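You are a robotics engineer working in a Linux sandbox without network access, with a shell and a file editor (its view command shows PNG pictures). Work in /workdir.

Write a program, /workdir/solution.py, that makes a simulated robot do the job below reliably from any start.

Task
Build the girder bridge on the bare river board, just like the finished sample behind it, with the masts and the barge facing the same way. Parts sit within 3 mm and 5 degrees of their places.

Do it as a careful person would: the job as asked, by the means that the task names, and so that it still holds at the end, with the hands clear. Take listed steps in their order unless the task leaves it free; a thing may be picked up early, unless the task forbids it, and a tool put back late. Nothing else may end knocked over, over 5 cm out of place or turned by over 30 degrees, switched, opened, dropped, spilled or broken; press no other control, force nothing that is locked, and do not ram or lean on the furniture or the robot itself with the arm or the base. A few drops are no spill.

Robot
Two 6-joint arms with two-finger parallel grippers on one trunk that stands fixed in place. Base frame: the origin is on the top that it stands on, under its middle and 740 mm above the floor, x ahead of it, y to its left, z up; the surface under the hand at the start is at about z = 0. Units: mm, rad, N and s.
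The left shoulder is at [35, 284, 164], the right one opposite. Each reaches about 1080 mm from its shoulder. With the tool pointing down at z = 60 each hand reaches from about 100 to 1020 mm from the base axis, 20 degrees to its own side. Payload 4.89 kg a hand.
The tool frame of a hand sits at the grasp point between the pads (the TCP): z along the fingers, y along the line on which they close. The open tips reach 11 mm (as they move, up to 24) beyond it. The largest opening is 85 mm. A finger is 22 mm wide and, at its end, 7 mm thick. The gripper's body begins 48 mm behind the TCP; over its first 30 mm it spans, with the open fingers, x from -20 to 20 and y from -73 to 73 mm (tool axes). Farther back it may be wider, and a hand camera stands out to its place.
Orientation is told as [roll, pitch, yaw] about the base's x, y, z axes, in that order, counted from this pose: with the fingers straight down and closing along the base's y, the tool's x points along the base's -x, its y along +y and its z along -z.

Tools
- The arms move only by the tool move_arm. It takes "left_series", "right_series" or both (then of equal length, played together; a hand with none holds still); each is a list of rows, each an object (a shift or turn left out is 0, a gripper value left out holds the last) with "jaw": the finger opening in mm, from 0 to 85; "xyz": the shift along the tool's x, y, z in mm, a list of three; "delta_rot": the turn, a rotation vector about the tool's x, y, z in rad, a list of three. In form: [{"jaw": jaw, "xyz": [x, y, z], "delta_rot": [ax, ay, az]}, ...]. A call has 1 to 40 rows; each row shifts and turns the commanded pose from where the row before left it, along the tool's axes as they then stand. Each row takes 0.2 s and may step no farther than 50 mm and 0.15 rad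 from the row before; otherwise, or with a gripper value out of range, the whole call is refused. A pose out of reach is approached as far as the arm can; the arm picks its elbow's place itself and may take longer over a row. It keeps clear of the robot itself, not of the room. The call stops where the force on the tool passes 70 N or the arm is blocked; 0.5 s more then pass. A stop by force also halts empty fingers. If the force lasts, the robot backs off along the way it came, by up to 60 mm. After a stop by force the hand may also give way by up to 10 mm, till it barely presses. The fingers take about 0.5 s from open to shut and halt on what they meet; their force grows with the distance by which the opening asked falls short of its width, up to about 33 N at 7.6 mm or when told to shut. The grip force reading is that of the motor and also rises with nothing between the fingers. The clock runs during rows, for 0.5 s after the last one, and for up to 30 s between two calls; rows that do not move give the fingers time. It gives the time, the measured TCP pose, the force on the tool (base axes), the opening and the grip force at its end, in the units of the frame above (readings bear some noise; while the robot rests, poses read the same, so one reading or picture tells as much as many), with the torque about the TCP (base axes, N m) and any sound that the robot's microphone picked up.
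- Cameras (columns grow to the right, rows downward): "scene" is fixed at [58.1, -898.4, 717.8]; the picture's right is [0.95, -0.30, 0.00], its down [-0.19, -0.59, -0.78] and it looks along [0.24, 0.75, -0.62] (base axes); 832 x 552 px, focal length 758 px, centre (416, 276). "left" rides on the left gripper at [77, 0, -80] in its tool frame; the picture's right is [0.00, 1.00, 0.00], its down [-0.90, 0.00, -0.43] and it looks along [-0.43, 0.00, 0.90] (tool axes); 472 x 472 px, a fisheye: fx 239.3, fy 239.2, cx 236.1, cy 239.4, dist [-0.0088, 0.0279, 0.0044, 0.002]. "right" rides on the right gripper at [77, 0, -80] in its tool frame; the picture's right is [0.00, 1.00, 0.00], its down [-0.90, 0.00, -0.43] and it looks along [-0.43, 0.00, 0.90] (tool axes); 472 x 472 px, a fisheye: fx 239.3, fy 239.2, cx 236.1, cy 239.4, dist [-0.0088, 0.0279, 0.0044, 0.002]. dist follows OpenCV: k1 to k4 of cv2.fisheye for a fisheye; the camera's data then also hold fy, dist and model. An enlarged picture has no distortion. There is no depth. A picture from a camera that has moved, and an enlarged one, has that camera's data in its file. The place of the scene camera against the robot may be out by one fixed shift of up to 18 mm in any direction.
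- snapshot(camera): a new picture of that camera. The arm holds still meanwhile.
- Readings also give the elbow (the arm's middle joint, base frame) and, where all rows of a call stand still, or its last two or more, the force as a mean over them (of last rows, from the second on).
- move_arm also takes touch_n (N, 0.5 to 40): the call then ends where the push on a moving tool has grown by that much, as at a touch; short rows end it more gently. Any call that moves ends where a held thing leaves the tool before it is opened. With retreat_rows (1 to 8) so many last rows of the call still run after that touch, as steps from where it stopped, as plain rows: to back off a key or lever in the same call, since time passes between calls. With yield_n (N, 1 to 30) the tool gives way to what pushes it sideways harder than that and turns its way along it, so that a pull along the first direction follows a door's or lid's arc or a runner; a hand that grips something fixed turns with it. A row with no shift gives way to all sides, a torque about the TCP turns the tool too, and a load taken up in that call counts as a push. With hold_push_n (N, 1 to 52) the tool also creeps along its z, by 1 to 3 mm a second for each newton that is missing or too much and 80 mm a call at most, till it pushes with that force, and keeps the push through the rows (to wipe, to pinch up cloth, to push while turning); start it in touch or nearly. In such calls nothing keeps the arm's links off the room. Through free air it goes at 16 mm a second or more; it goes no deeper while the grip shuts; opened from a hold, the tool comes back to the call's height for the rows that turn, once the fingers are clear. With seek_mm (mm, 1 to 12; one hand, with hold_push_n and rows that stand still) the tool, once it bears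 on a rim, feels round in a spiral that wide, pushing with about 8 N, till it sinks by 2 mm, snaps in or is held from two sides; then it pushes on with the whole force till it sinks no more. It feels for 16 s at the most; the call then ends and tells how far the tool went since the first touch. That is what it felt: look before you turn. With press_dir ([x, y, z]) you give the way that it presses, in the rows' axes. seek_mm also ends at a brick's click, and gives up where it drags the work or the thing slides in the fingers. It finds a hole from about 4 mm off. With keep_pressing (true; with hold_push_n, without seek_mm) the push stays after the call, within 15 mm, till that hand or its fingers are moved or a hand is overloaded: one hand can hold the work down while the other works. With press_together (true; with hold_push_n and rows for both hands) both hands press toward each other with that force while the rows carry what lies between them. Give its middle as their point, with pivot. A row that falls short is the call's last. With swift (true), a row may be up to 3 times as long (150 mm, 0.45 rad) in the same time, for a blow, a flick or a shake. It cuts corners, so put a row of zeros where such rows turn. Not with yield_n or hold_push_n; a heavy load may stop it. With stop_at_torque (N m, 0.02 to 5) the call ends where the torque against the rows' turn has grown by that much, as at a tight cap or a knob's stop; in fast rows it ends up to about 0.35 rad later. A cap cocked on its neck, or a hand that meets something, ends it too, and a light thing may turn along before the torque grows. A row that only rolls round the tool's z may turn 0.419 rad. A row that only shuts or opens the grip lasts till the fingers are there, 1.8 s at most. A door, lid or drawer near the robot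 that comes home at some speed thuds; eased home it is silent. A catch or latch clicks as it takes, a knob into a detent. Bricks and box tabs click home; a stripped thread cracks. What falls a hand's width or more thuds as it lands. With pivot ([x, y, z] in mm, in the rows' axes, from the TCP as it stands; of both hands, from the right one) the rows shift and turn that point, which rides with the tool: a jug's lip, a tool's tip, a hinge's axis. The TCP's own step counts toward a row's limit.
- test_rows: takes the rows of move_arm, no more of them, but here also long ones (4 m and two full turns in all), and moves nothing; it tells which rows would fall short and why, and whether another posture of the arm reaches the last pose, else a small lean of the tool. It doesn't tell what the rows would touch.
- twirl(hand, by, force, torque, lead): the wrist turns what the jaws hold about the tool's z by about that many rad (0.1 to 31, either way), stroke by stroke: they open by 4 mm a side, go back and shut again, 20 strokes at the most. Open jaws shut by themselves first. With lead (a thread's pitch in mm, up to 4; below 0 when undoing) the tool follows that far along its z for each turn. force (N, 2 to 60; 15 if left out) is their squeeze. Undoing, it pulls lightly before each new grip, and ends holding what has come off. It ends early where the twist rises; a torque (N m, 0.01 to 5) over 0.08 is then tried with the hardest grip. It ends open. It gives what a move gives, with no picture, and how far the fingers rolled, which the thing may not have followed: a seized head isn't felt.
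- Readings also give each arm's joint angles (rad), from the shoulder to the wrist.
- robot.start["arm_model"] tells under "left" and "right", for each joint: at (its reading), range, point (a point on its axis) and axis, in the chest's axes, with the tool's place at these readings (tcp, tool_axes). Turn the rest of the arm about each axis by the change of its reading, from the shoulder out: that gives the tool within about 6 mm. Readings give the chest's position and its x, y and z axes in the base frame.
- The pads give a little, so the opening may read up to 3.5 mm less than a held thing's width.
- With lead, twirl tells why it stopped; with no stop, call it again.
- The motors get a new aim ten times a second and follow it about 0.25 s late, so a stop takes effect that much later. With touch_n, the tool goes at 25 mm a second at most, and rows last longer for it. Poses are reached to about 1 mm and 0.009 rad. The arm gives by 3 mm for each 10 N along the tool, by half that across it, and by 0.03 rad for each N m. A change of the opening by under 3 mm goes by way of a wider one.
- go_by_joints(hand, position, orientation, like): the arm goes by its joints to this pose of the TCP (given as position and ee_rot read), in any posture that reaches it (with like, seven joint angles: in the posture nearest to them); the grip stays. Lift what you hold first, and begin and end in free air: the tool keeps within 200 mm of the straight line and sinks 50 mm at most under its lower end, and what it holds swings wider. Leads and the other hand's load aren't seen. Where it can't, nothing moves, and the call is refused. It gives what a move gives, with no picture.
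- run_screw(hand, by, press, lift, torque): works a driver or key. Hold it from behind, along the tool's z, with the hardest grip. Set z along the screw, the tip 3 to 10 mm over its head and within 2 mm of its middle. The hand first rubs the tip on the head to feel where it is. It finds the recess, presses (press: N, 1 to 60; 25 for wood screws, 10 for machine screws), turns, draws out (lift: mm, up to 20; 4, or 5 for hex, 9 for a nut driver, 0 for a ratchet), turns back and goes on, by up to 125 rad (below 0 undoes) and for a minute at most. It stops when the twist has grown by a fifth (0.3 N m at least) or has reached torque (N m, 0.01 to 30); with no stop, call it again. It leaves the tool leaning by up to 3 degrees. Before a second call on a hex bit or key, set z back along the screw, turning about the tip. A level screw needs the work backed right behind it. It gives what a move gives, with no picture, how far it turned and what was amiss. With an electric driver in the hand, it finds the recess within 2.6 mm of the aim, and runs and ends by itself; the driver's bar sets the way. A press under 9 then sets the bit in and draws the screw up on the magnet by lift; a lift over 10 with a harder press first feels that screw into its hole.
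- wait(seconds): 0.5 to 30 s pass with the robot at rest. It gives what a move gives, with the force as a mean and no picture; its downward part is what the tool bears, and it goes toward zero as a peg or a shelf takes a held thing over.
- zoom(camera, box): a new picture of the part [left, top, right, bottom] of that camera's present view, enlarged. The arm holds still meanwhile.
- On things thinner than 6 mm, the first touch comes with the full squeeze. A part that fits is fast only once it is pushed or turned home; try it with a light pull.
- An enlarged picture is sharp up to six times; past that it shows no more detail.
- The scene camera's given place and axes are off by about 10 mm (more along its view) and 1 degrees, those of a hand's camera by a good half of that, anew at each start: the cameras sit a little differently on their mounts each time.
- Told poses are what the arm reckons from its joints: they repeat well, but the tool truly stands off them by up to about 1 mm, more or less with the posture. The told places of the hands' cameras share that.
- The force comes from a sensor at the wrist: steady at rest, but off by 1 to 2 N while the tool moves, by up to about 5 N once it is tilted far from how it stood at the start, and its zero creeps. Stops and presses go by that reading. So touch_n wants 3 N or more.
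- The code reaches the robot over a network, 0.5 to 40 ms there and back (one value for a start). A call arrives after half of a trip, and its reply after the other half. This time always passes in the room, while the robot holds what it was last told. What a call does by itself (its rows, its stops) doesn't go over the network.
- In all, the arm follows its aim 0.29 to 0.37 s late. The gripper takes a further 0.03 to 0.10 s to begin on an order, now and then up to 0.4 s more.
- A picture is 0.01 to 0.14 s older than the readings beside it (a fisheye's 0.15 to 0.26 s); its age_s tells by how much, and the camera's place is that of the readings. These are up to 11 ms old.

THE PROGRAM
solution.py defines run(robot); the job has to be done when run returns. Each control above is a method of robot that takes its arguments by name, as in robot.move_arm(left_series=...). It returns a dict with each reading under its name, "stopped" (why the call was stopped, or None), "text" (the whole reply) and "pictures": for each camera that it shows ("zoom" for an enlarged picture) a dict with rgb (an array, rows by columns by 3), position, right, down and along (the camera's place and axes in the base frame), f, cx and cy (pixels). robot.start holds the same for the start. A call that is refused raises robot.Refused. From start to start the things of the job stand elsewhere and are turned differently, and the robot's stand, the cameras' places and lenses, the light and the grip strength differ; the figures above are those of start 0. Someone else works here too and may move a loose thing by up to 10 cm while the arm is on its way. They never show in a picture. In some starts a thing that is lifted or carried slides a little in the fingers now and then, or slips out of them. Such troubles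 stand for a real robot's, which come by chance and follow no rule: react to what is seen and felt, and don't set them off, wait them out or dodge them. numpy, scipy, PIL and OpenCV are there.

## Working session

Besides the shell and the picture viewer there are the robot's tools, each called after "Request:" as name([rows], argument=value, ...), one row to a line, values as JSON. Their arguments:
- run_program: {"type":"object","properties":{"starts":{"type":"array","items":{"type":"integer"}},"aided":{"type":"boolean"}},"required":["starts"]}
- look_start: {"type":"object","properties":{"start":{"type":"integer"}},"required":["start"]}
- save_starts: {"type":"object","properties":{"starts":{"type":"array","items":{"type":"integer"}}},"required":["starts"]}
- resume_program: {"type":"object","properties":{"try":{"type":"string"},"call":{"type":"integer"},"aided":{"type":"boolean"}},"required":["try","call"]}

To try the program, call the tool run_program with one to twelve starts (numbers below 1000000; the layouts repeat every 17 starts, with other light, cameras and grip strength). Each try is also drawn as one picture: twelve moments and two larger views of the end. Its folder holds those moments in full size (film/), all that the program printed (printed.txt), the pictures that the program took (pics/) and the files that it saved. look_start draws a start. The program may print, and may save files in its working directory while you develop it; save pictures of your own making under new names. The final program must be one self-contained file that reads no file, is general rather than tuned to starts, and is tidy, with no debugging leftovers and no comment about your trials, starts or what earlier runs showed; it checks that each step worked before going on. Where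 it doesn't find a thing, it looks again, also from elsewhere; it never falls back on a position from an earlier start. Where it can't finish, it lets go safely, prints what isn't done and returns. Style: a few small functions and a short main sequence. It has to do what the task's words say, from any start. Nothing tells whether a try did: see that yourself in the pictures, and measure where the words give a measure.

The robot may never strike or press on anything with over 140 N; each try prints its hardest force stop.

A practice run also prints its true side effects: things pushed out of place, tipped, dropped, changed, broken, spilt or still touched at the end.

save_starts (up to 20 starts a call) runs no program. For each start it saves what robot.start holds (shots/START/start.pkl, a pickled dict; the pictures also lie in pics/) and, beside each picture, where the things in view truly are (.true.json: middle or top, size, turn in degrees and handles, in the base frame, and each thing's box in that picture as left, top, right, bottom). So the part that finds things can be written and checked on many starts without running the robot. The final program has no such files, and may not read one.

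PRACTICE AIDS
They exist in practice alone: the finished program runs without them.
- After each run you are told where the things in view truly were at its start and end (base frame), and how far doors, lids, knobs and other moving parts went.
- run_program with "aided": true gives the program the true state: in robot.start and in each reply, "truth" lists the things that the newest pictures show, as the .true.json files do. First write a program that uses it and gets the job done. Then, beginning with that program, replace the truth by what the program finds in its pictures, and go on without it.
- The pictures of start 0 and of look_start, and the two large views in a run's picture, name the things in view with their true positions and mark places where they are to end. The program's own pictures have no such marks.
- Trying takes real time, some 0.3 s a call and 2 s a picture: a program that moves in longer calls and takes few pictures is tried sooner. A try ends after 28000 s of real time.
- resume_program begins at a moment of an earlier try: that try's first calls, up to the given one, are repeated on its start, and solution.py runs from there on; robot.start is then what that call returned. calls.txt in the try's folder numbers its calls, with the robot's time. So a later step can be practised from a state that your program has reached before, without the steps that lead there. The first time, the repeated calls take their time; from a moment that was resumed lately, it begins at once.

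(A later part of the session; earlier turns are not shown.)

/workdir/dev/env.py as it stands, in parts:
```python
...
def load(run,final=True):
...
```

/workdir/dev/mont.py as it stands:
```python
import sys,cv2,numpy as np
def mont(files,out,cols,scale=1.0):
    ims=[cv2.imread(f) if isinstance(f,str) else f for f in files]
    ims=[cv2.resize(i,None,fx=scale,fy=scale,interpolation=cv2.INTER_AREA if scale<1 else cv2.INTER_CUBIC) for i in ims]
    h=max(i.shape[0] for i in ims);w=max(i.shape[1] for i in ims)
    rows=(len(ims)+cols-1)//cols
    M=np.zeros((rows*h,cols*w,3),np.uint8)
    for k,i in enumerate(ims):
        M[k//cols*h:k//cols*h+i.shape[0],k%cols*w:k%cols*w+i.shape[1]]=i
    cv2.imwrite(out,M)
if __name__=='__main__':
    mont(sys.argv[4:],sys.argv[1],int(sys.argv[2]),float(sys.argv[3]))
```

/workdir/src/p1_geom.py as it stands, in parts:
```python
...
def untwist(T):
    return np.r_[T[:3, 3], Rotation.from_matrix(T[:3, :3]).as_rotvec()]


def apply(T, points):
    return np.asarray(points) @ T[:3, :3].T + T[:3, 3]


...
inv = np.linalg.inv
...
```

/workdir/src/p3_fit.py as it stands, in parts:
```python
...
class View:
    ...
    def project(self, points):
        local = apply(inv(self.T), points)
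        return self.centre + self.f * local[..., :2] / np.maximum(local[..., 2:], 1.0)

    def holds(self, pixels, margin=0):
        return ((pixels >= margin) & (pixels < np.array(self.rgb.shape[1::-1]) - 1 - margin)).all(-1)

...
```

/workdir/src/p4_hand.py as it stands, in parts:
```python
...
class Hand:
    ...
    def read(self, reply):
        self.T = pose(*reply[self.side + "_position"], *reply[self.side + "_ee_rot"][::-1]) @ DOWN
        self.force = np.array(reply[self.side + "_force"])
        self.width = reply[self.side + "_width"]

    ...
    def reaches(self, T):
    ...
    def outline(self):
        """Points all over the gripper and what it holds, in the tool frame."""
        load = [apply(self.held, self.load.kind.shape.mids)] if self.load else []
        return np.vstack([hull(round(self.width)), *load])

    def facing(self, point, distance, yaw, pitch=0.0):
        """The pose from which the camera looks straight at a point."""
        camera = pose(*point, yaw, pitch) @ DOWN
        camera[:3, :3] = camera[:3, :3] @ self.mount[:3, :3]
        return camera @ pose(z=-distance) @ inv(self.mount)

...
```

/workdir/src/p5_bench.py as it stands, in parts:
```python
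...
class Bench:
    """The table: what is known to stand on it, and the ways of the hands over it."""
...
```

Request:
run_program(starts=[0,1,2,3,4,5])

```text
start 0: the program ran to its end; ended at 1339 s after 797 calls; force stops 0; side effects: none; picture: runs/013_start0/film.png
truly, at the start (base frame, mm): stone pier middle [489.0, -89.0, 26.0], turned 169.0 degrees; red barge middle [484.0, -284.0, 10.0], turned 96.0 degrees; stone abutment middle [416.0, -344.0, 31.0], turned 125.0 degrees; track deck middle [404.0, -213.0, 9.0], turned -78.0 degrees; green top brace middle [523.0, -478.0, 5.0], turned 129.0 degrees; catenary mast middle [469.0, 11.0, 43.0], turned -46.0 degrees; green side girder middle [159.0, -267.0, 35.0], turned -91.0 degrees; green side girder middle [316.0, -384.0, 35.0], turned 84.0 degrees; stone abutment middle [388.0, 296.0, 31.0], turned -8.0 degrees; track deck middle [398.0, 122.0, 9.0], turned -91.0 degrees; green top brace middle [96.0, 121.0, 5.0], turned -37.0 degrees; catenary mast middle [504.0, 101.0, 43.0], turned 1.0 degrees; green side girder middle [267.0, 251.0, 35.0], turned -99.0 degrees; green side girder middle [322.0, 271.0, 35.0], turned 91.0 degrees; river board middle [279.0, -50.0, 10.0], turned -90.0 degrees; black headlamp middle [406.0, 477.0, 10.0], turned 160.0 degrees
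truly, at the end (base frame, mm): stone pier middle [285.0, -50.0, 38.0], turned 90.0 degrees; red barge middle [231.0, 14.0, 22.0], turned 90.0 degrees; stone abutment middle [285.0, -210.0, 43.0], turned -90.0 degrees; track deck middle [285.0, -126.0, 65.0], turned 90.0 degrees; green top brace middle [285.0, -125.0, 133.0], turned -90.0 degrees; catenary mast middle [364.0, -52.0, 14.0], turned 19.0 degrees; green side girder middle [255.0, 26.0, 101.0], turned -90.0 degrees; green side girder middle [255.0, -126.0, 101.0], turned -90.0 degrees; stone abutment middle [285.0, 110.0, 43.0], turned 90.0 degrees; track deck middle [285.0, 26.0, 65.0], turned -90.0 degrees; green top brace middle [285.0, 26.0, 133.0], turned -90.0 degrees; catenary mast middle [297.0, -220.0, 109.0], turned -90.0 degrees; green side girder middle [316.0, -126.0, 101.0], turned 90.0 degrees; green side girder middle [315.0, 26.0, 101.0], turned 90.0 degrees
03s]   found (504.2,109.4,0.9,1.4)
[174 1407s]   remeasure mast (504.2,109.4,1.1,0.4) 0.97
[174 1407s]   remeasure mast (504.2,109.4,1.0,1.0) 0.91
[174 1414s]   grip [-0.11  0.4   0.04 -0.01 -0.03  0.04] 4.7 [-0.2 -0.4 -0.1]
[174 1415s]   bridge (278.8,-50.3,-0.2,-90.0) 0.88
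[174 1415s]   remeasure abutment (285.0,-210.3,12.5,-89.9) 0.9
[175 1426s]   load [-0.   -0.01  0.03  0.04  0.01  0.03] 0.92
[175 1426s]   load [-0.41 -0.04  0.5   0.03  0.16  0.02] 0.91
[175 1427s]   bridge (278.8,-50.4,-0.4,-90.0) 0.87
[175 1427s]   remeasure abutment (285.0,-210.4,12.5,-89.9) 0.9
[175 1429s]   settled [-0.18 -0.39 11.18 -0.11  0.16  0.2 ] [-0.4  0.1 -0.1]
[175 1436s]   down [-0.2   0.02  0.48 -0.11  0.16  0.2 ] [-0.3 -0.2  0.7] True
[176 1441s]   remeasure mast (306.2,-220.4,66.7,-89.6) 0.88
[176 1441s]   placed [ 0.01  0.28  1.03  0.07 -0.06  0.38]
[176 1441s] TROUBLE there is no mast that can be brought to its place
[176 1441s]   free False [ 306.1 -160.1  177.1] 16.7
[190 1513s]   bridge (278.9,-50.5,0.0,-90.0) 0.88
[190 1520s]   stock mast False
[190 1520s] TROUBLE there is no mast that can be brought to its place
[190 1520s]   free False [339.4 405.3 386.3] 85.2
[204 1595s]   bridge (278.6,-49.8,-0.7,-89.9) 0.87
[204 1602s]   stock mast False
                                                                                                                                                                                                                                                                                                                                                                                                                                                                                                                                                                                                                                                                                                                                                                                                                                                                                                                                    
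122 brace: the right arm stopped: stopped in row 27 (right hand): the held thing left the tool; the c
155 mast: the left arm stopped: stopped in row 14 (left hand): the held thing left the tool; the com
176 mast: there is no mast that can be brought to its place
190 mast: there is no mast that can be brought to its place
NOT DONE ['mast']

start 1: the program ran to its end; ended at 1064 s after 648 calls; force stops 0; side effects: none; picture: runs/013_start1/film.png
truly, at the start (base frame, mm): stone pier middle [456.0, 2.0, 26.0], turned -129.0 degrees; red barge middle [531.0, -135.0, 10.0], turned -111.0 degrees; stone abutment middle [154.0, -194.0, 31.0], turned -154.0 degrees; track deck middle [555.0, -301.0, 9.0], turned -91.0 degrees; green top brace middle [328.0, -338.0, 5.0], turned -157.0 degrees; catenary mast middle [556.0, 95.0, 43.0], turned -85.0 degrees; green side girder middle [225.0, -289.0, 35.0], turned -98.0 degrees; green side girder middle [422.0, -279.0, 35.0], turned 90.0 degrees; stone abutment middle [612.0, 237.0, 31.0], turned -151.0 degrees; track deck middle [450.0, 175.0, 9.0], turned -82.0 degrees; green top brace middle [461.0, 342.0, 5.0], turned 113.0 degrees; catenary mast middle [524.0, 166.0, 43.0], turned -112.0 degrees; green side girder middle [186.0, 291.0, 35.0], turned 77.0 degrees; green side girder middle [318.0, 346.0, 35.0], turned 93.0 degrees; river board middle [329.0, 0.0, 10.0], turned -90.0 degrees; black headlamp middle [455.0, 527.0, 10.0], turned 160.0 degrees
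truly, at the end (base frame, mm): stone pier middle [335.0, 0.0, 38.0], turned 90.0 degrees; red barge middle [281.0, 64.0, 22.0], turned 90.0 degrees; stone abutment middle [335.0, -160.0, 43.0], turned -90.0 degrees; track deck middle [335.0, -76.0, 65.0], turned 90.0 degrees; green top brace middle [335.0, -75.0, 133.0], turned 90.0 degrees; catenary mast middle [347.0, -169.0, 109.0], turned -90.0 degrees; green side girder middle [304.0, -75.0, 101.0], turned -90.0 degrees; green side girder middle [365.0, -76.0, 101.0], turned 90.0 degrees; stone abutment middle [335.0, 160.0, 43.0], turned 90.0 degrees; track deck middle [335.0, 76.0, 65.0], turned -90.0 degrees; green top brace middle [335.0, 76.0, 133.0], turned 90.0 degrees; catenary mast middle [323.0, 171.0, 109.0], turned 90.0 degrees; green side girder middle [305.0, 76.0, 101.0], turned -90.0 degrees; green side girder middle [366.0, 76.0, 101.0], turned 90.0 degrees; river board middle [329.0, 0.0, 10.0], turned -90.0 degrees
8 [0.8 0.2 0.5]
[155 1197s]   bridge (329.0,-0.2,-0.5,-90.1) 0.84
[155 1197s]   remeasure abutment (334.7,-160.0,12.0,-89.7) 0.89
[156 1207s]   load [-0.    0.2   0.17  0.09  0.09 -0.01] 0.86
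[156 1207s]   load [-1.68  0.27  2.07  0.13  0.75 -0.08] 0.85
[156 1208s]   bridge (329.0,-0.1,-0.4,-90.1) 0.86
[156 1208s]   remeasure abutment (334.7,-159.9,12.1,-89.7) 0.9
[156 1211s]   settled [-0.44 -0.39 10.82 -0.35  0.08 -0.05] [1.  0.2 0.4]
[156 1220s]   down [-0.64 -0.49  0.22 -0.35  0.08 -0.05] [0.5 0.2 1.5] True
[157 1227s]   remeasure mast (355.6,-169.3,65.9,-89.5) 0.87
[157 1227s]   placed [-0.85  0.02  0.32 -0.07 -0.07  0.6 ]
[157 1227s] mast right (532.0,161.8,-0.2,-111.7) cost 0
[161 1252s]   found (532.3,162.5,0.4,-111.5)
[162 1256s]   remeasure mast (532.0,162.7,0.6,-111.6) 0.93
[162 1256s]   remeasure mast (532.2,162.6,0.3,-111.5) 0.85
[162 1270s]   grip [-0.24  0.35 -0.86  0.31 -0.17 -0.08] 4.8 [0.6 0.2 0.6]
[162 1270s]   bridge (329.7,-0.1,-0.3,-89.9) 0.89
[162 1270s]   remeasure abutment (335.1,160.1,12.2,89.9) 0.91
[163 1285s]   load [-0.    0.16  0.23  0.03  0.03 -0.15] 0.88
[163 1285s]   load [-0.1   0.15  0.38  0.03  0.06 -0.14] 0.88
[163 1286s]   bridge (329.8,-0.1,-0.3,-89.9) 0.88
[163 1286s]   remeasure abutment (335.2,160.1,12.2,89.9) 0.89
[163 1291s]   settled [ 0.39  0.47 11.14  0.04 -0.12  0.18] [ 1.   1.  -0.3]
[163 1298s]   down [ 0.35  0.1   0.14 -0.08 -0.24  0.18] [0.9 0.9 1. ] True
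[164 1302s]   remeasure mast (314.0,170.5,66.1,90.0) 0.85
[164 1302s]   placed [ 0.68  0.31  0.21  0.   -0.02 -0.12]
                                                                                                                                                                                                                                                                                                                                                                                                                                                                                                                                                                                                                                                                                                                                                                                                                                                                                                                                    
73 barge: the barge is no longer there
NOT DONE []

start 2: the program crashed; ended at 639 s after 370 calls; force stops 0; side effects: gb truss0 is still touched; picture: runs/013_start2/film.png
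truly, at the start (base frame, mm): stone pier middle [165.0, 41.0, 26.0], turned 128.0 degrees; red barge middle [482.0, -189.0, 10.0], turned -67.0 degrees; stone abutment middle [464.0, -27.0, 31.0], turned -6.0 degrees; track deck middle [525.0, -328.0, 9.0], turned -34.0 degrees; green top brace middle [118.0, -176.0, 5.0], turned 54.0 degrees; catenary mast middle [551.0, 108.0, 43.0], turned -78.0 degrees; green side girder middle [308.0, -290.0, 35.0], turned -105.0 degrees; green side girder middle [385.0, -317.0, 35.0], turned -72.0 degrees; stone abutment middle [448.0, 79.0, 31.0], turned -143.0 degrees; track deck middle [587.0, 282.0, 9.0], turned -17.0 degrees; green top brace middle [405.0, 452.0, 5.0], turned -87.0 degrees; catenary mast middle [437.0, 272.0, 43.0], turned -137.0 degrees; green side girder middle [183.0, 301.0, 35.0], turned -130.0 degrees; green side girder middle [304.0, 294.0, 35.0], turned 94.0 degrees; black headlamp middle [456.0, 527.0, 10.0], turned 160.0 degrees; black headlamp middle [396.0, 535.0, 10.0], turned -160.0 degrees
truly, at the end (base frame, mm): stone pier middle [335.0, 0.0, 38.0], turned -90.0 degrees; red barge middle [281.0, 64.0, 22.0], turned 90.0 degrees; stone abutment middle [335.0, -159.0, 43.0], turned -90.0 degrees; track deck middle [335.0, -75.0, 65.0], turned 90.0 degrees; green top brace middle [118.0, -176.0, 5.0], turned 54.0 degrees; catenary mast middle [551.0, 108.0, 43.0], turned -78.0 degrees; green side girder middle [305.0, -75.0, 100.0], turned -90.0 degrees; green side girder middle [385.0, -317.0, 35.0], turned -72.0 degrees; stone abutment middle [335.0, 160.0, 43.0], turned 90.0 degrees; track deck middle [335.0, 75.0, 65.0], turned -90.0 degrees; green top brace middle [405.0, 452.0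, 5.0], turned -87.0 degrees; catenary mast middle [437.0, 272.0, 43.0], turned -137.0 degrees; green side girder middle [183.0, 301.0, 35.0], turned -130.0 degrees; green side girder middle [304.0, 294.0, 35.0], turned 94.0 degrees; river board middle [329.0, 0.0, 10.0], turned -90.0 degrees
158.9,12.6,-90.3) 0.89
[81 587s]   remeasure pier (335.0,0.9,13.0,-90.0) 0.95
[82 599s]   load [ 0.06  0.41  0.14 -0.04 -0.07 -0.15] 0.94
[82 599s]   load [ 0.19  0.41 -0.04 -0.06 -0.07 -0.15] 0.96
[82 599s]   bridge (329.3,0.8,0.6,-90.1) 0.93
[82 599s]   remeasure abutment (335.4,-158.9,12.6,-90.2) 0.89
[82 599s]   remeasure pier (335.1,0.9,13.0,-90.0) 0.95
[82 601s]   settled [ 0.01  0.34 11.11  0.1   0.21 -0.16] [-0.8  0.1 -0.2]
[82 605s]   down [ 0.09  0.57 -0.39  0.1  -0.19 -0.27] [-0.7  0.1  0.5] True
[83 609s]   remeasure deck (335.8,-74.6,56.9,-90.1) 0.97
[83 609s]   placed [-0.25  0.43  0.39  0.02  0.01  0.03]
[83 609s] deck left (587.1,282.8,0.9,162.8) cost 0
[87 637s]   found (587.8,282.6,0.9,162.8)
[88 640s]   remeasure deck (587.8,282.6,0.7,162.8) 0.98
[88 640s]   remeasure deck (587.8,282.6,0.7,162.8) 0.97
[88 646s]   grip [-0.08  0.02 -0.93 -0.08  0.01 -0.04] 58.0 [ 0.3  0.7 -0.1]
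[88 647s]   bridge (329.1,0.2,0.5,-90.0) 0.92
[88 647s]   remeasure abutment (334.9,159.8,13.2,89.7) 0.9
[88 647s]   remeasure pier (335.2,0.4,13.0,-89.9) 0.97
[89 654s]   load [-0.04  0.17 -0.19  0.04 -0.04 -0.05] 0.95
[89 654s]   load [-0.13  0.18 -0.05  0.06 -0.08 -0.05] 0.96
[89 654s]   bridge (329.1,0.3,0.5,-90.0) 0.94
[89 654s]   remeasure abutment (334.9,159.8,13.2,89.7) 0.91
[89 654s]   remeasure pier (335.2,0.4,13.0,-89.9) 0.96
[89 660s]   settled [-0.56  0.14 11.13 -0.17  0.21  0.11] [ 0.7  0.2 -0.8]
[89 666s]   down [-0.64  0.03 -0.17  0.06 -0.07  0.16] [0.5 0.5 0.5] True
[90 671s]   remeasure deck (335.1,75.2,56.9,90.2) 0.93
[90 671s]   placed [-0.56  0.12  0.51 -0.01 -0.03  0.23]
[90 671s] girder left (313.4,-291.3,0.8,-105.2) cost 0
[94 687s]   found (313.6,-290.9,1.1,-105.2)
[95 691s]   remeasure girder (313.5,-290.9,1.1,-105.2) 0.89
[95 691s]   remeasure girder (313.5,-290.9,1.1,-105.2) 0.85
[95 699s]   grip [-0.57  0.3  -0.25 -0.04 -0.07 -0.08] 6.8 [0.4 0.9 0.2]
[95 700s]   bridge (329.2,0.4,0.7,-90.1) 0.96
[95 700s]   remeasure deck (335.6,-74.8,57.0,-90.1) 0.97
[96 705s]   load [ 0.    0.23  0.01  0.12  0.01 -0.11] 0.84
[96 705s]   load [ 0.08  0.22 -0.15  0.1   0.09 -0.12] 0.84
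[96 705s]   bridge (329.3,0.5,0.7,-90.0) 0.96
[96 706s]   remeasure deck (335.7,-74.8,57.0,-90.1) 0.97
[96 711s]   settled [-0.16  0.15 11.73  0.02 -0.22  0.23] [-0.1 -0.3  0.1]
[96 716s]   down [0.08 0.03 0.03 0.07 0.07 0.18] [ 1.1 -0.9  6.9] False
[96 716s] TROUBLE the part in the hand is lost or meets nothing
[96 716s]   free True [310.9 -75.5 139.8] 6.8
still holding

start 3: the program crashed; ended at 996 s after 601 calls; force stops 0; side effects: gb truss2 is still touched; picture: runs/013_start3/film.png
truly, at the start (base frame, mm): stone pier middle [471.0, 5.0, 26.0], turned -80.0 degrees; red barge middle [557.0, -84.0, 10.0], turned -87.0 degrees; stone abutment middle [569.0, -355.0, 31.0], turned 119.0 degrees; track deck middle [459.0, -152.0, 9.0], turned -79.0 degrees; green top brace middle [436.0, -402.0, 5.0], turned 47.0 degrees; catenary mast middle [547.0, -18.0, 43.0], turned 88.0 degrees; green side girder middle [215.0, -300.0, 35.0], turned -121.0 degrees; green side girder middle [326.0, -304.0, 35.0], turned 77.0 degrees; stone abutment middle [526.0, 292.0, 31.0], turned 83.0 degrees; track deck middle [457.0, 129.0, 9.0], turned -90.0 degrees; green top brace middle [410.0, 311.0, 5.0], turned -91.0 degrees; catenary mast middle [521.0, 61.0, 43.0], turned -104.0 degrees; green side girder middle [189.0, 202.0, 35.0], turned -83.0 degrees; green side girder middle [340.0, 329.0, 35.0], turned 86.0 degrees; black headlamp middle [455.0, 527.0, 10.0], turned 160.0 degrees; river board middle [329.0, 0.0, 10.0], turned -90.0 degrees
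truly, at the end (base frame, mm): stone pier middle [335.0, 0.0, 38.0], turned 90.0 degrees; red barge middle [557.0, -84.0, 10.0], turned -87.0 degrees; stone abutment middle [335.0, -160.0, 43.0], turned -90.0 degrees; track deck middle [335.0, -76.0, 65.0], turned 90.0 degrees; green top brace middle [436.0, -402.0, 5.0], turned 47.0 degrees; catenary mast middle [547.0, -18.0, 43.0], turned 88.0 degrees; green side girder middle [215.0, -300.0, 35.0], turned -121.0 degrees; green side girder middle [305.0, -76.0, 101.0], turned -90.0 degrees; stone abutment middle [335.0, 160.0, 43.0], turned 90.0 degrees; track deck middle [335.0, 76.0, 65.0], turned -90.0 degrees; green top brace middle [410.0, 311.0, 5.0], turned -91.0 degrees; catenary mast middle [477.0, 17.0, 6.0], turned -65.0 degrees; green side girder middle [355.0, -74.0, 113.0], turned -90.0 degrees; green side girder middle [340.0, 329.0, 35.0], turned 86.0 degrees; river board middle [329.0, 0.0, 10.0], turned -90.0 degrees
e (329.1,0.7,-0.1,-89.8) 0.97
[153 997s]   remeasure deck (335.7,-75.3,56.1,-90.0) 0.98
[153 1004s]   settled [ 0.57  0.35 10.68  0.24 -0.04  0.14] [ 0.2 -0.3  0.2]
[153 1012s]   down [0.03 0.58 0.18 0.13 0.07 0.14] [ 0.2 -0.4  1.8] True
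[154 1018s]   remeasure girder (311.7,-75.7,65.9,-89.7) 0.9
[154 1018s]   placed [ 0.91  0.98  0.05 -0.02  0.04  0.12]
[154 1018s] girder right (194.6,202.3,-0.2,-83.2) cost 0
[158 1045s]   found (194.4,203.5,0.0,96.8)
[159 1055s]   remeasure girder (194.4,203.5,-0.2,96.8) 0.77
[159 1055s]   remeasure girder (194.4,203.5,-0.0,96.8) 0.79
[159 1066s]   grip [-0.33  0.35  0.03  0.29 -0.25  0.05] 6.7 [ 0.8 -0.5  1. ]
[159 1067s]   bridge (329.2,0.5,-0.2,-89.9) 0.93
[159 1067s]   remeasure deck (335.9,-75.5,56.0,-89.9) 0.98
[160 1076s]   load [ 0.    0.01 -0.61  0.68  0.31  0.07] 0.78
[160 1076s]   load [ 1.24 -0.02 -2.73  0.52  1.74  0.12] 0.81
[160 1078s]   bridge (329.2,0.4,-0.2,-89.9) 0.92
[160 1078s]   remeasure deck (335.8,-75.5,56.0,-89.9) 0.96
[160 1084s]   settled [-0.54  0.34 11.44  0.24  0.   -0.2 ] [ 0.4 -0.1  0.6]
[160 1088s]   down [-0.52 -0.35  2.74  0.24  0.   -0.2 ] [0.6 0.  2. ] True
[160 1092s]   settled [ 0.48 -0.34 10.95 -0.22 -0.17 -0.21] [0.4 0.  0.3]
[160 1096s]   down [ 0.37 -0.48  7.35 -0.33  0.   -0.09] [ 0.7 -0.7  1.5] True
[160 1105s]   settled [-0.18  0.09 10.74  0.35 -0.28 -0.14] [ 0.8 -0.1  0.7]
[160 1114s]   down [ 0.48 -0.66  2.44  0.07  0.01 -0.21] [0.7 0.1 1.1] True
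[160 1119s]   settled [-0.33 -0.27 10.54  0.07  0.01 -0.21] [ 0.7 -0.4  0.1]
[160 1128s]   down [-0.11 -0.86  2.54  0.07  0.01 -0.21] [0.9 0.1 1.7] True
[160 1133s]   settled [ 0.16  0.52 10.34  0.07  0.    0.25] [ 0.6 -0.2  0.6]
[160 1142s]   down [ 0.13 -0.04  2.44  0.01 -0.11  0.25] [ 0.8 -0.2  1.7] True
[160 1146s]   settled [ 0.5   0.54 10.95  0.01 -0.11 -0.21] [ 0.5 -0.3  0. ]
[160 1149s]   down [ 0.51  0.4   7.35 -0.1  -0.11 -0.21] [ 0.8 -0.1  1.5] True
[160 1156s]   settled [ 0.52 -0.4  11.04 -0.05 -0.11 -0.21] [ 0.8 -0.2  0.6]
[160 1161s]   down [ 0.7  -0.6   7.14 -0.05 -0.17 -0.21] [ 0.9 -0.4  2. ] True
[160 1165s]   settled [-0.18 -0.06 11.54  0.01 -0.11  0.31] [0.6 0.  0.7]
[160 1169s]   down [-0.17 -0.25  7.34  0.01 -0.11  0.31] [ 0.7 -0.1  1.6] True
[160 1176s]   settled [ 0.29 -0.01 11.55 -0.05 -0.11 -0.21] [0.4 0.3 0.3]
[160 1180s]   down [ 0.3  -0.1   7.55 -0.05 -0.11 -0.21] [ 0.4 -0.2  1.5] True
[160 1182s] TROUBLE the girder does not go onto its pegs
[160 1182s]   free True [361.5 -73.5 151.1] 6.7
still holding

start 4: the program crashed; ended at 147 s after 83 calls; force stops 0; side effects: none; picture: runs/013_start4/film.png
truly, at the start (base frame, mm): stone pier middle [452.0, -353.0, 26.0], turned -166.0 degrees; red barge middle [544.0, -238.0, 10.0], turned -51.0 degrees; stone abutment middle [579.0, -322.0, 31.0], turned -25.0 degrees; track deck middle [450.0, -190.0, 9.0], turned -79.0 degrees; green top brace middle [482.0, -523.0, 5.0], turned -1.0 degrees; catenary mast middle [514.0, 17.0, 43.0], turned -83.0 degrees; green side girder middle [310.0, -452.0, 35.0], turned -83.0 degrees; green side girder middle [391.0, -392.0, 35.0], turned 100.0 degrees; stone abutment middle [491.0, -64.0, 31.0], turned -100.0 degrees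; track deck middle [593.0, 223.0, 9.0], turned -12.0 degrees; green top brace middle [460.0, 338.0, 5.0], turned -143.0 degrees; catenary mast middle [486.0, 70.0, 43.0], turned -153.0 degrees; green side girder middle [229.0, 152.0, 35.0], turned 80.0 degrees; green side girder middle [337.0, 190.0, 35.0], turned 91.0 degrees; river board middle [329.0, -100.0, 10.0], turned -90.0 degrees
truly, at the end (base frame, mm): stone pier middle [452.0, -353.0, 26.0], turned -166.0 degrees; red barge middle [544.0, -238.0, 10.0], turned -51.0 degrees; stone abutment middle [579.0, -322.0, 31.0], turned -25.0 degrees; track deck middle [450.0, -190.0, 9.0], turned -79.0 degrees; green top brace middle [482.0, -523.0, 5.0], turned -1.0 degrees; catenary mast middle [514.0, 17.0, 43.0], turned -83.0 degrees; green side girder middle [310.0, -452.0, 35.0], turned -83.0 degrees; green side girder middle [391.0, -392.0, 35.0], turned 100.0 degrees; stone abutment middle [491.0, -64.0, 31.0], turned -100.0 degrees; track deck middle [593.0, 223.0, 9.0], turned -12.0 degrees; green top brace middle [460.0, 338.0, 5.0], turned -143.0 degrees; catenary mast middle [486.0, 70.0, 43.0], turned -153.0 degrees; green side girder middle [229.0, 152.0, 35.0], turned 80.0 degrees; green side girder middle [337.0, 190.0, 35.0], turned 91.0 degrees; river board middle [329.0, -100.0, 10.0], turned -90.0 degrees
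Traceback (most recent call last):
  File "solution.py", line 1125, in run
    survey(bench)
    ~~~~~~^^^^^^^
  File "solution.py", line 919, in survey
    read_sample(bench)
    ~~~~~~~~~~~^^^^^^^
  File "solution.py", line 849, in read_sample
    raise Trouble("the finished sample is not found")
<run_path>.Trouble: the finished sample is not found

start 5: the program crashed; ended at 679 s after 379 calls; force stops 0; side effects: gb barge is still touched; picture: runs/013_start5/film.png
truly, at the start (base frame, mm): stone pier middle [550.0, -207.0, 26.0], turned -119.0 degrees; red barge middle [529.0, -100.0, 10.0], turned -96.0 degrees; stone abutment middle [522.0, -410.0, 31.0], turned 84.0 degrees; track deck middle [459.0, -79.0, 9.0], turned -99.0 degrees; green top brace middle [408.0, -476.0, 5.0], turned -1.0 degrees; catenary mast middle [528.0, 88.0, 43.0], turned 84.0 degrees; green side girder middle [243.0, -303.0, 35.0], turned -104.0 degrees; green side girder middle [401.0, -278.0, 35.0], turned -109.0 degrees; stone abutment middle [649.0, 265.0, 31.0], turned -42.0 degrees; track deck middle [440.0, 150.0, 9.0], turned -92.0 degrees; green top brace middle [477.0, 410.0, 5.0], turned 108.0 degrees; catenary mast middle [521.0, 208.0, 43.0], turned -150.0 degrees; green side girder middle [209.0, 250.0, 35.0], turned -119.0 degrees; green side girder middle [339.0, 322.0, 35.0], turned 90.0 degrees; black headlamp middle [455.0, 527.0, 10.0], turned 160.0 degrees
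truly, at the end (base frame, mm): stone pier middle [335.0, 1.0, 38.0], turned 90.0 degrees; red barge middle [282.0, 67.0, 34.0], turned 90.0 degrees; stone abutment middle [335.0, -159.0, 43.0], turned -90.0 degrees; track deck middle [459.0, -79.0, 9.0], turned -99.0 degrees; catenary mast middle [528.0, 88.0, 43.0], turned 84.0 degrees; green side girder middle [401.0, -278.0, 35.0], turned -109.0 degrees; stone abutment middle [335.0, 160.0, 43.0], turned 90.0 degrees; track deck middle [440.0, 150.0, 9.0], turned -92.0 degrees; green top brace middle [477.0, 410.0, 5.0], turned 108.0 degrees; catenary mast middle [521.0, 208.0, 43.0], turned -150.0 degrees; green side girder middle [209.0, 250.0, 35.0], turned -119.0 degrees; green side girder middle [339.0, 322.0, 35.0], turned 90.0 degrees; river board middle [329.0, 0.0, 10.0], turned -90.0 degrees
15] 0.84
[87 653s]   load [ 0.32  0.59 -0.21  0.08  0.04 -0.07] 0.84
[87 653s]   bridge (328.8,0.2,-0.5,-89.8) 0.88
[87 654s]   remeasure river board (328.8,0.2,-0.5,-89.8) 0.89
[87 655s]   settled [-0.03  0.29 10.86  0.19  0.22  0.  ] [ 0.1  0.3 -0.9]
[87 659s]   down [ 0.    0.2   0.16 -0.04  0.16  0.  ] [-0.3  0.4  1. ] True
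[88 663s]   remeasure abutment (334.3,160.1,12.1,90.3) 0.89
[88 663s]   placed [-0.13  0.07  0.46 -0.01 -0.01  0.13]
[88 663s] barge left (530.0,-97.7,0.1,-97.1) cost 2
[92 682s]   found (528.9,-97.3,-0.1,-96.3)
[93 685s]   remeasure barge (528.6,-97.0,0.2,-96.4) 0.98
[93 685s]   remeasure barge (528.8,-97.1,-0.1,-96.4) 0.81
[93 691s]   grip [ 0.13  0.04 -0.02  0.23  0.01  0.02] 58.9 [0.4 0.5 0.5]
[93 691s]   bridge (329.2,0.5,-0.6,-89.7) 0.8
[93 691s]   remeasure river board (329.2,0.7,-0.8,-89.6) 0.75
[94 700s]   load [ 0.01  1.07  0.28  0.04  0.07 -0.17] 0.91
[94 700s]   load [ 0.42  1.   -0.18 -0.01 -0.25 -0.14] 0.92
[94 700s]   bridge (329.2,0.7,-0.7,-89.7) 0.83
[94 700s]   remeasure river board (329.1,0.7,-0.9,-89.6) 0.77
[94 706s]   settled [ 0.62 -0.65 11.11 -0.36 -0.03  0.18] [0.3 0.1 0.1]
[94 709s]   down [ 0.37 -0.85  6.21 -0.36  0.08  0.18] [ 0.7 -0.2  1.5] True
[94 715s]   settled [-0.51  0.4  11.23  0.05  0.37  0.18] [0.4 0.1 0.4]
[94 717s]   down [0.18 0.68 6.22 0.05 0.37 0.18] [0.4 0.3 1.1] True
[94 722s]   settled [-0.27  0.51 11.11  0.27 -0.03 -0.29] [0.1 0.4 0.5]
[94 724s]   down [-0.48  0.41  6.41  0.27 -0.03 -0.29] [0.8 0.3 1.2] True
[94 727s]   settled [ 0.24  0.24 11.09 -0.13 -0.32  0.18] [0.4 0.3 0.5]
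[94 730s]   down [ 0.23  0.13  6.29 -0.13 -0.32  0.18] [ 0.2 -0.1  0.4] True
[94 732s]   settled [ 0.14  0.08 11.01  0.27 -0.09  0.18] [-0.2  0.1  0.2]
[94 735s]   down [ 0.31  0.27  6.11  0.27 -0.03  0.18] [0.6 0.1 1.2] True
[94 741s]   settled [ 0.08 -0.15 10.31 -0.07  0.08 -0.16] [0.1 0.4 0.3]
[94 743s]   down [ 0.07 -0.15  6.21 -0.07  0.08 -0.16] [0.4 0.3 1.3] True
[94 747s]   settled [-0.01 -0.2  11.42 -0.07  0.08 -0.16] [0.3 0.3 0.6]
[94 749s]   down [ 0.18 -0.01  6.52 -0.07  0.08 -0.16] [0.9 0.1 1.3] True
[94 751s]   settled [ 0.11 -0.43 11.22 -0.01  0.08  0.3 ] [0.3 0.3 0.4]
[94 753s]   down [ 0.2  -0.84  6.42 -0.01  0.08  0.3 ] [0.6 0.2 1.4] True
[94 756s]   settled [ 0.14 -0.15 10.9   0.16 -0.15  0.01] [0.3 0.1 0. ]
[94 759s]   down [ 0.34  0.15  6.1   0.16 -0.15  0.01] [0.4 0.4 1.6] True
[94 760s] TROUBLE the barge does not go onto its pegs
[94 760s]   free True [281.8  66.6  44.1] 58.9
still holding
```

```bash
cd /workdir; for s in 0 1 2 3 4 5; do echo "== $s"; grep -E ">>|TROUBLE|free|sample|stock.*False" runs/013_start$s/printed.txt | cut -c1-220; done; echo; grep -h " load " runs/013_start*/printed.txt | awk 'NR%2==1' | awk -F'[][]' '{split($4,a," "); if (a[3]>1||a[3]<-1||a[5]>1||a[5]<-1||a[2]>0.6||a[2]<-0.6) print}'
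```

```text
== 0
[29 192s] sample barge [0.81 0.44]
[31 199s] sample mast [0.86 0.56 0.76 0.57]
[33 207s] sample mast [0.91 0.57 0.71 0.59]
[47 375s] board (278.5,-50.2,-0.5,-89.9) sample (613.5,-50.0,0.3,-90.0) 14
[122 1009s]   >> stopped in row 27 (right hand): the held thing left the tool; the commanded pose is now the measured one [ 450.3 -265.1  170.1] 0.0 860.0
[122 1009s] TROUBLE the right arm stopped: stopped in row 27 (right hand): the held thing left the tool; the commanded pose is now the measured one
[122 1009s]   free False [ 450.3 -265.1  170.1] 0.0
[155 1298s]   >> stopped in row 14 (left hand): the held thing left the tool; the commanded pose is now the measured one [ 307.4 -217.5  218.2] 0.0 1072.1
[155 1298s] TROUBLE the left arm stopped: stopped in row 14 (left hand): the held thing left the tool; the commanded pose is now the measured one
[155 1298s]   free False [ 307.4 -217.5  218.2] 0.0
[169 1370s]   stock mast False
[176 1441s] TROUBLE there is no mast that can be brought to its place
[176 1441s]   free False [ 306.1 -160.1  177.1] 16.7
[190 1520s]   stock mast False
[190 1520s] TROUBLE there is no mast that can be brought to its place
[190 1520s]   free False [339.4 405.3 386.3] 85.2
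[204 1602s]   stock mast False
== 1
[30 181s] sample barge [0.88 0.47]
[32 189s] sample mast [0.88 0.59 0.78 0.6 ]
[34 196s] sample mast [0.93 0.57 0.73 0.6 ]
[48 381s] board (328.8,-0.3,-0.1,-90.0) sample (663.4,0.1,1.0,-90.0) 14
[73 543s] TROUBLE the barge is no longer there
[73 543s]   free False [ 215.5 -194.2  119.4] 60.5
== 2
[30 187s] sample barge [0.86 0.43]
[32 194s] sample mast [0.84 0.56 0.75 0.6 ]
[34 204s] sample mast [0.93 0.59 0.7  0.61]
[48 362s] board (329.3,0.2,-0.1,-90.0) sample (664.1,0.1,1.2,-90.0) 14
[96 716s] TROUBLE the part in the hand is lost or meets nothing
[96 716s]   free True [310.9 -75.5 139.8] 6.8
== 3
[30 194s] sample barge [0.75 0.53]
[32 202s] sample mast [0.88 0.62 0.79 0.64]
[34 211s] sample mast [0.93 0.64 0.75 0.64]
[48 386s] board (329.0,-0.6,-0.0,-90.0) sample (664.0,-0.8,0.9,-90.1) 14
[73 545s] TROUBLE the barge is no longer there
[73 545s]   free False [ 653.3 -333.5  116.8] 68.5
[87 611s] TROUBLE there is no barge that can be brought to its place
[87 611s]   free False [404.9 456.1 364.2] 85.1
[101 674s] TROUBLE there is no barge that can be brought to its place
[101 674s]   free False [ 406.1 -483.8  383.5] 85.1
[126 819s] TROUBLE the deck is no longer there
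[126 819s]   free False [456.5 128.4  45.7] 70.1
[160 1182s] TROUBLE the girder does not go onto its pegs
[160 1182s]   free True [361.5 -73.5 151.1] 6.7
== 4
    read_sample(bench)
  File "solution.py", line 849, in read_sample
    raise Trouble("the finished sample is not found")
<run_path>.Trouble: the finished sample is not found
== 5
[30 192s] sample barge [0.84 0.43]
[32 200s] sample mast [0.86 0.55 0.77 0.58]
[34 208s] sample mast [0.89 0.55 0.7  0.57]
[48 388s] board (328.5,-0.0,-0.8,-90.0) sample (663.6,0.0,0.3,-90.0) 14
[53 430s]   >> stopped in row 9 (right hand): the held thing left the tool; the commanded pose is now the measured one [ 526.3 -169.4  141.5] 0.0 315.3
[53 430s] TROUBLE the right arm stopped: stopped in row 9 (right hand): the held thing left the tool; the commanded pose is now the measured one
[53 430s]   free False [ 526.3 -169.4  141.5] 0.0
[94 760s] TROUBLE the barge does not go onto its pegs
[94 760s]   free True [281.8  66.6  44.1] 58.9

[95 709s]   load [ 0.    0.05  0.24 -0.07  1.83  0.08] 0.85
[149 1243s]   load [ 0.04 -0.04  4.16 -0.04  0.11  0.02] 0.95
[114 795s]   load [ 0.    0.17  0.79 -0.23  1.63 -0.15] 0.82
[135 1002s]   load [ 0.    0.19  1.71 -0.19  0.01  0.02] 0.83
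[75 537s]   load [-0.    0.79  0.53 -0.02 -0.25 -0.13] 0.97
[61 482s]   load [-0.02  0.02  2.64  0.13  0.2  -0.12] 0.87
[73 541s]   load [-0.01  0.77 -0.08  0.13 -0.22 -0.03] 0.88
[80 594s]   load [ 0.01  0.75 -0.15 -0.14  0.01  0.1 ] 0.89
[87 653s]   load [ 0.01  0.61  0.05  0.08  0.17 -0.15] 0.84
[94 700s]   load [ 0.01  1.07  0.28  0.04  0.07 -0.17] 0.91
```

```bash
cd /workdir && grep -E "stock" runs/013_start1/printed.txt | tr '\n' ';' | sed 's/ *stock//g'; echo; grep -B12 -A3 "TROUBLE the barge is no" runs/013_start1/printed.txt | cut -c1-120; echo; grep -E "stock" runs/013_start3/printed.txt | tr '\n' ';'| sed 's/ *stock//g'; echo;  grep -B6 -A14 "TROUBLE the deck is no" runs/013_start3/printed.txt | cut -c1-120; grep -A25 "TROUBLE the right" runs/013_start5/printed.txt | cut -c1-120 | grep -E "stock|bridge|pier"
```

```text
[48 257s] deck (449.1,174.9,1.1,98.3);[48 259s] deck (555.2,-301.4,-0.9,88.5);[48 262s] abutment (153.9,-194.6,-0.3,-154.0);[48 284s] abutment (615.6,235.5,-0.3,-159.5);[48 291s] girder (230.6,-290.0,0.7,-98.5);[48 300s] girder (311.9,345.4,1.4,92.6);[48 308s] girder (181.1,291.6,1.5,76.9);[48 345s] girder (415.7,-279.8,-0.3,90.3);[48 348s] brace (460.1,341.0,0.6,112.4);[48 351s] brace (327.7,-338.1,0.0,22.5);[48 354s] pier (454.9,1.7,1.0,50.9);[48 362s] barge (156.9,-209.7,0.0,-165.0);[48 372s] mast (531.8,162.4,0.5,-111.2);[48 381s] mast (564.6,95.9,0.7,-84.6);[87 610s] barge (531.6,-133.8,-0.0,-110.9);
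[67 506s]   grip [-0.35 -0.11  0.04 -0.12  0.33  0.06] 48.0 [ 0.6  0.7 -0.2]
[67 506s]   bridge (329.1,0.1,0.2,-90.1) 0.91
[67 506s]   remeasure river board (329.1,0.1,0.2,-90.1) 0.91
[68 517s]   load [-0.01  0.24  0.33  0.22  0.25 -0.15] 0.93
[68 517s]   load [-0.04  0.24  0.37  0.22  0.24 -0.14] 0.93
[68 517s]   bridge (329.0,0.1,0.1,-90.1) 0.91
[68 517s]   remeasure river board (328.9,0.1,0.1,-90.1) 0.92
[68 521s]   settled [ 0.61  0.23 10.73 -0.02 -0.18  0.25] [0.6 0.9 0. ]
[68 525s]   down [ 0.21 -0.16  0.23 -0.13 -0.06  0.25] [0.1 0.4 0.8] True
[69 529s]   remeasure abutment (335.5,160.1,12.7,90.1) 0.86
[69 529s]   placed [ 0.11 -0.15  0.52  0.01 -0.    0.23]
[69 529s] barge right (156.9,-209.7,0.0,-165.0) cost 1
[73 543s] TROUBLE the barge is no longer there
[73 543s]   free False [ 215.5 -194.2  119.4] 60.5
[87 605s]   bridge (328.5,-0.5,-0.2,-90.0) 0.92
[87 606s]   remeasure deck (449.3,174.5,-0.0,98.3) 0.95

[48 274s] deck (457.4,128.0,-0.1,89.7);[48 277s] deck (459.0,-152.6,1.2,101.1);[48 286s] abutment (569.4,-355.5,0.6,118.9);[48 296s] abutment (526.4,291.3,-0.4,83.2);[48 303s] girder (335.0,329.0,-0.2,85.9);[48 311s] girder (194.7,202.3,-0.4,-83.2);[48 328s] girder (220.4,-302.6,-2.4,-121.1);[48 354s] girder (320.8,-303.7,-1.3,77.1);[48 357s] brace (409.9,309.8,-0.1,89.4);[48 360s] brace (437.3,-402.8,-0.4,47.2);[48 365s] pier (471.3,3.7,0.6,100.0);[48 378s] barge (599.2,-362.9,0.0,28.7);[48 383s] mast (529.8,58.0,0.0,-103.3);[48 386s] mast (537.3,-18.9,0.3,88.0);[87 611s] barge (557.5,-82.0,0.4,-87.5);[140 908s] deck (479.9,60.4,-0.2,85.8);
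[120 789s]   down [-0.21  0.15  0.52 -0.24  0.16 -0.13] [ 0.2 -0.1  1.3] True
[121 794s]   remeasure deck (335.2,-76.4,56.3,-90.1) 0.94
[121 794s]   placed [ 0.63  0.52  0.08 -0.   -0.05 -0.05]
[121 794s] deck left (457.2,128.4,1.0,89.9) cost 0
[125 814s]   found (457.1,128.2,0.4,89.7)
[126 819s]   remeasure deck (464.7,123.0,-0.4,85.5) 0.39
[126 819s] TROUBLE the deck is no longer there
[126 819s]   free False [456.5 128.4  45.7] 70.1
[140 904s]   bridge (329.0,-0.8,0.1,-90.1) 0.95
[140 905s]   remeasure deck (461.8,126.0,0.3,86.1) 0.46
[140 905s]   remeasure girder (335.1,328.9,-0.5,85.9) 0.89
[140 905s]   remeasure girder (194.6,202.3,-0.2,-83.2) 0.84
[140 906s]   remeasure girder (220.4,-302.3,-2.1,-121.2) 0.81
[140 906s]   remeasure girder (320.8,-303.4,-2.5,77.0) 0.81
[140 906s]   remeasure brace (410.0,309.7,-0.2,89.3) 0.91
[140 906s]   remeasure brace (437.2,-402.5,-0.3,47.1) 0.9
[140 906s]   remeasure mast (529.9,57.7,-0.2,-103.1) 0.81
[140 906s]   remeasure mast (537.5,-19.2,-0.2,88.3) 0.86
[140 907s]   remeasure barge (556.7,-83.4,1.1,-87.4) 0.8
[140 908s]   stock deck (479.9,60.4,-0.2,85.8)
[140 908s] deck right (479.9,60.4,-0.2,85.8) cost 10.25
[67 486s]   bridge (329.3,-0.1,-0.8,-89.9) 0.96
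[67 491s]   stock pier (589.7,-270.5,-0.2,128.3)
[67 491s] pier right (589.7,-270.5,-0.2,128.3) cost 0
[72 523s]   remeasure pier (588.9,-270.4,-0.3,128.6) 0.97
[72 523s]   remeasure pier (589.0,-270.3,-0.3,128.4) 0.78
[72 530s]   bridge (329.2,0.5,0.0,-90.0) 0.93
```

```bash
cd /workdir && cat > /tmp/t11.py <<'E'
exec(open('/workdir/dev/env.py').read())
V,hs=load('013_start0');W,_=load('013_start3');X,_=load('013_start4')
def crop(v,p,h):
    c=v.project(np.array(p,float));return cv2.resize(cv2.getRectSubPix(v.rgb[...,::-1].astype(np.uint8),(h,h),tuple(map(float,c))),(400,400),interpolation=cv2.INTER_CUBIC)
a=[crop(v,(364,-52,14),160) for v in V[155:169] if v.holds(v.project(np.array([364,-52,14.])),40)][:3]
b=[crop(v,(490,60,14),260) for v in W[126:140] if v.holds(v.project(np.array([490,60,14.])),40)][:3]
c=[cv2.resize(cv2.imread(v.file),(400,400)) for v in X[-2:]]
ims=(a+b+c+[a[0]*0]*4)[:8]
cv2.imwrite('/tmp/m.png',np.vstack([np.hstack(ims[:4]),np.hstack(ims[4:])]))
print([v.who for v in X])
E
python /tmp/t11.py
```

```text
['find_board', 'find_board', 'find_board', 'find_board', 'tune_camera', 'tune_camera', 'tune_camera', 'tune_camera', 'tune_camera', 'tune_camera', 'tune_camera', 'tune_camera', 'tune_camera', 'tune_camera', 'tune_camera', 'tune_camera', 'tune_camera', 'tune_camera', 'tune_camera', 'tune_camera', 'tune_camera', 'tune_camera', 'tune_camera', 'tune_camera', 'tune_camera']
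```

View /tmp/m.png

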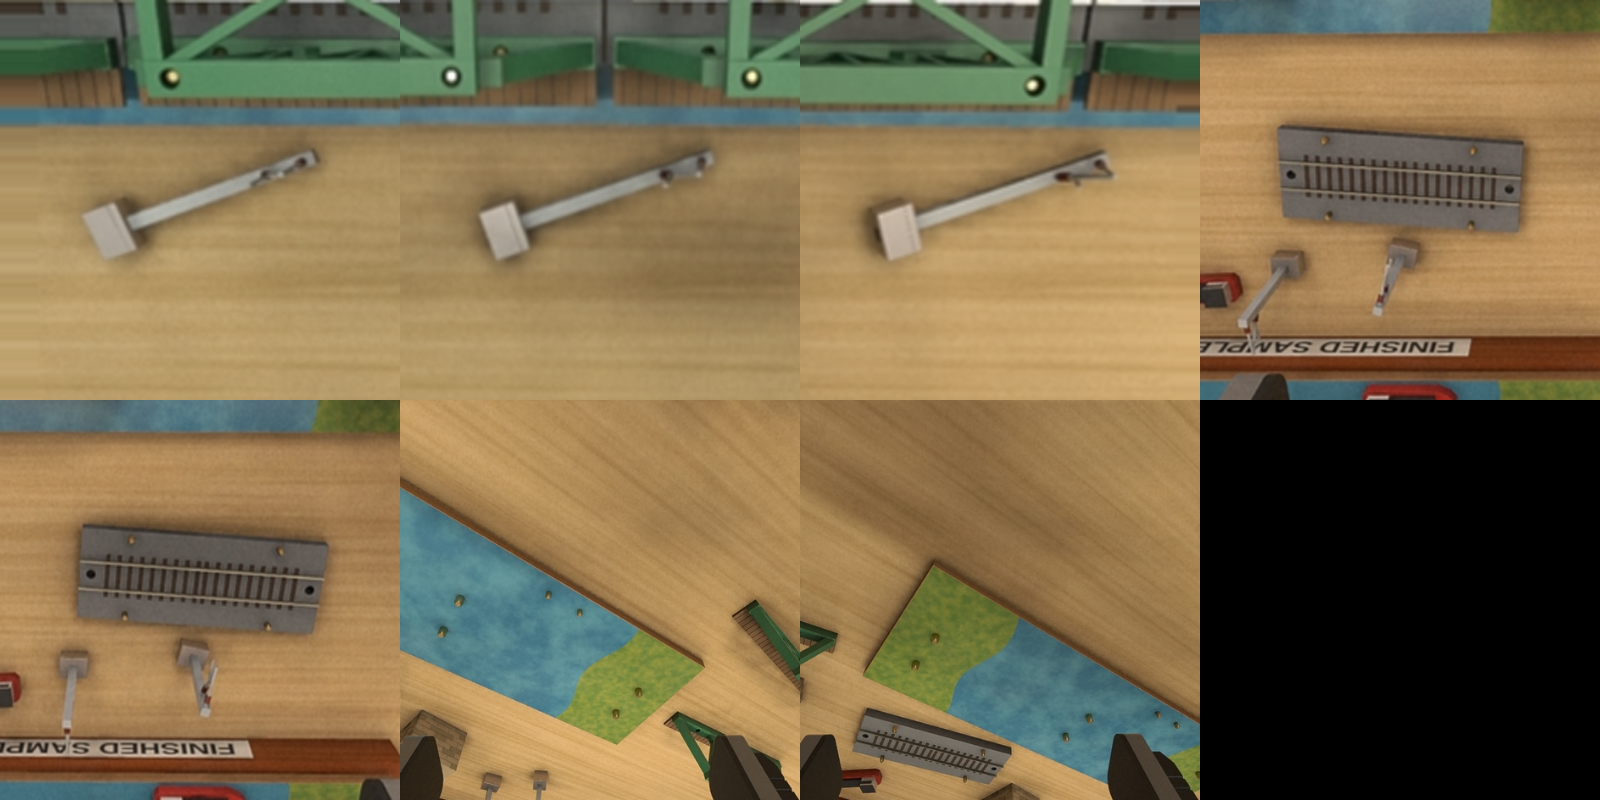

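```bash
cd /workdir && tail -8 runs/013_start4/calls.txt; cat > /tmp/t12.py <<'E'
exec(open('/workdir/dev/env.py').read())
class R: pass
r=R();r.start=pickle.load(open(f'/workdir/shots/4/start.pkl','rb'))
b=Bench(r);m=pickle.load(open('/workdir/runs/013_start4/mounts.pkl','rb'))
for h in b.hands:
    print(untwist(inv(h.mount)@m[h.side]));h.mount=m[h.side]
    for y in (-200,0):
        T=h.facing((659,y,60),420,0,-0.2);print(h.side,T[:3,3],h.reaches(T),apply(T,h.outline())[:,0].max())
E
python /tmp/t12.py
```

```text
76 135.0 s test_rows
77 139.3 s move_arm
78 139.3 s zoom
79 139.5 s test_rows
80 142.4 s move_arm
81 142.4 s zoom
82 147.2 s test_rows
83 147.3 s test_rows
[ 3.76 -0.03 -4.96  0.01  0.    0.  ]
left [ 502.72 -205.74  329.39] True 541.6935573743154
left [502.72  -5.74 329.39] True 541.6935573743154
[ 1.3   3.63  7.29 -0.02  0.   -0.  ]
right [ 486.31 -202.41  331.75] True 525.2859109938628
right [486.31  -2.41 331.75] True 525.2859109938628
```

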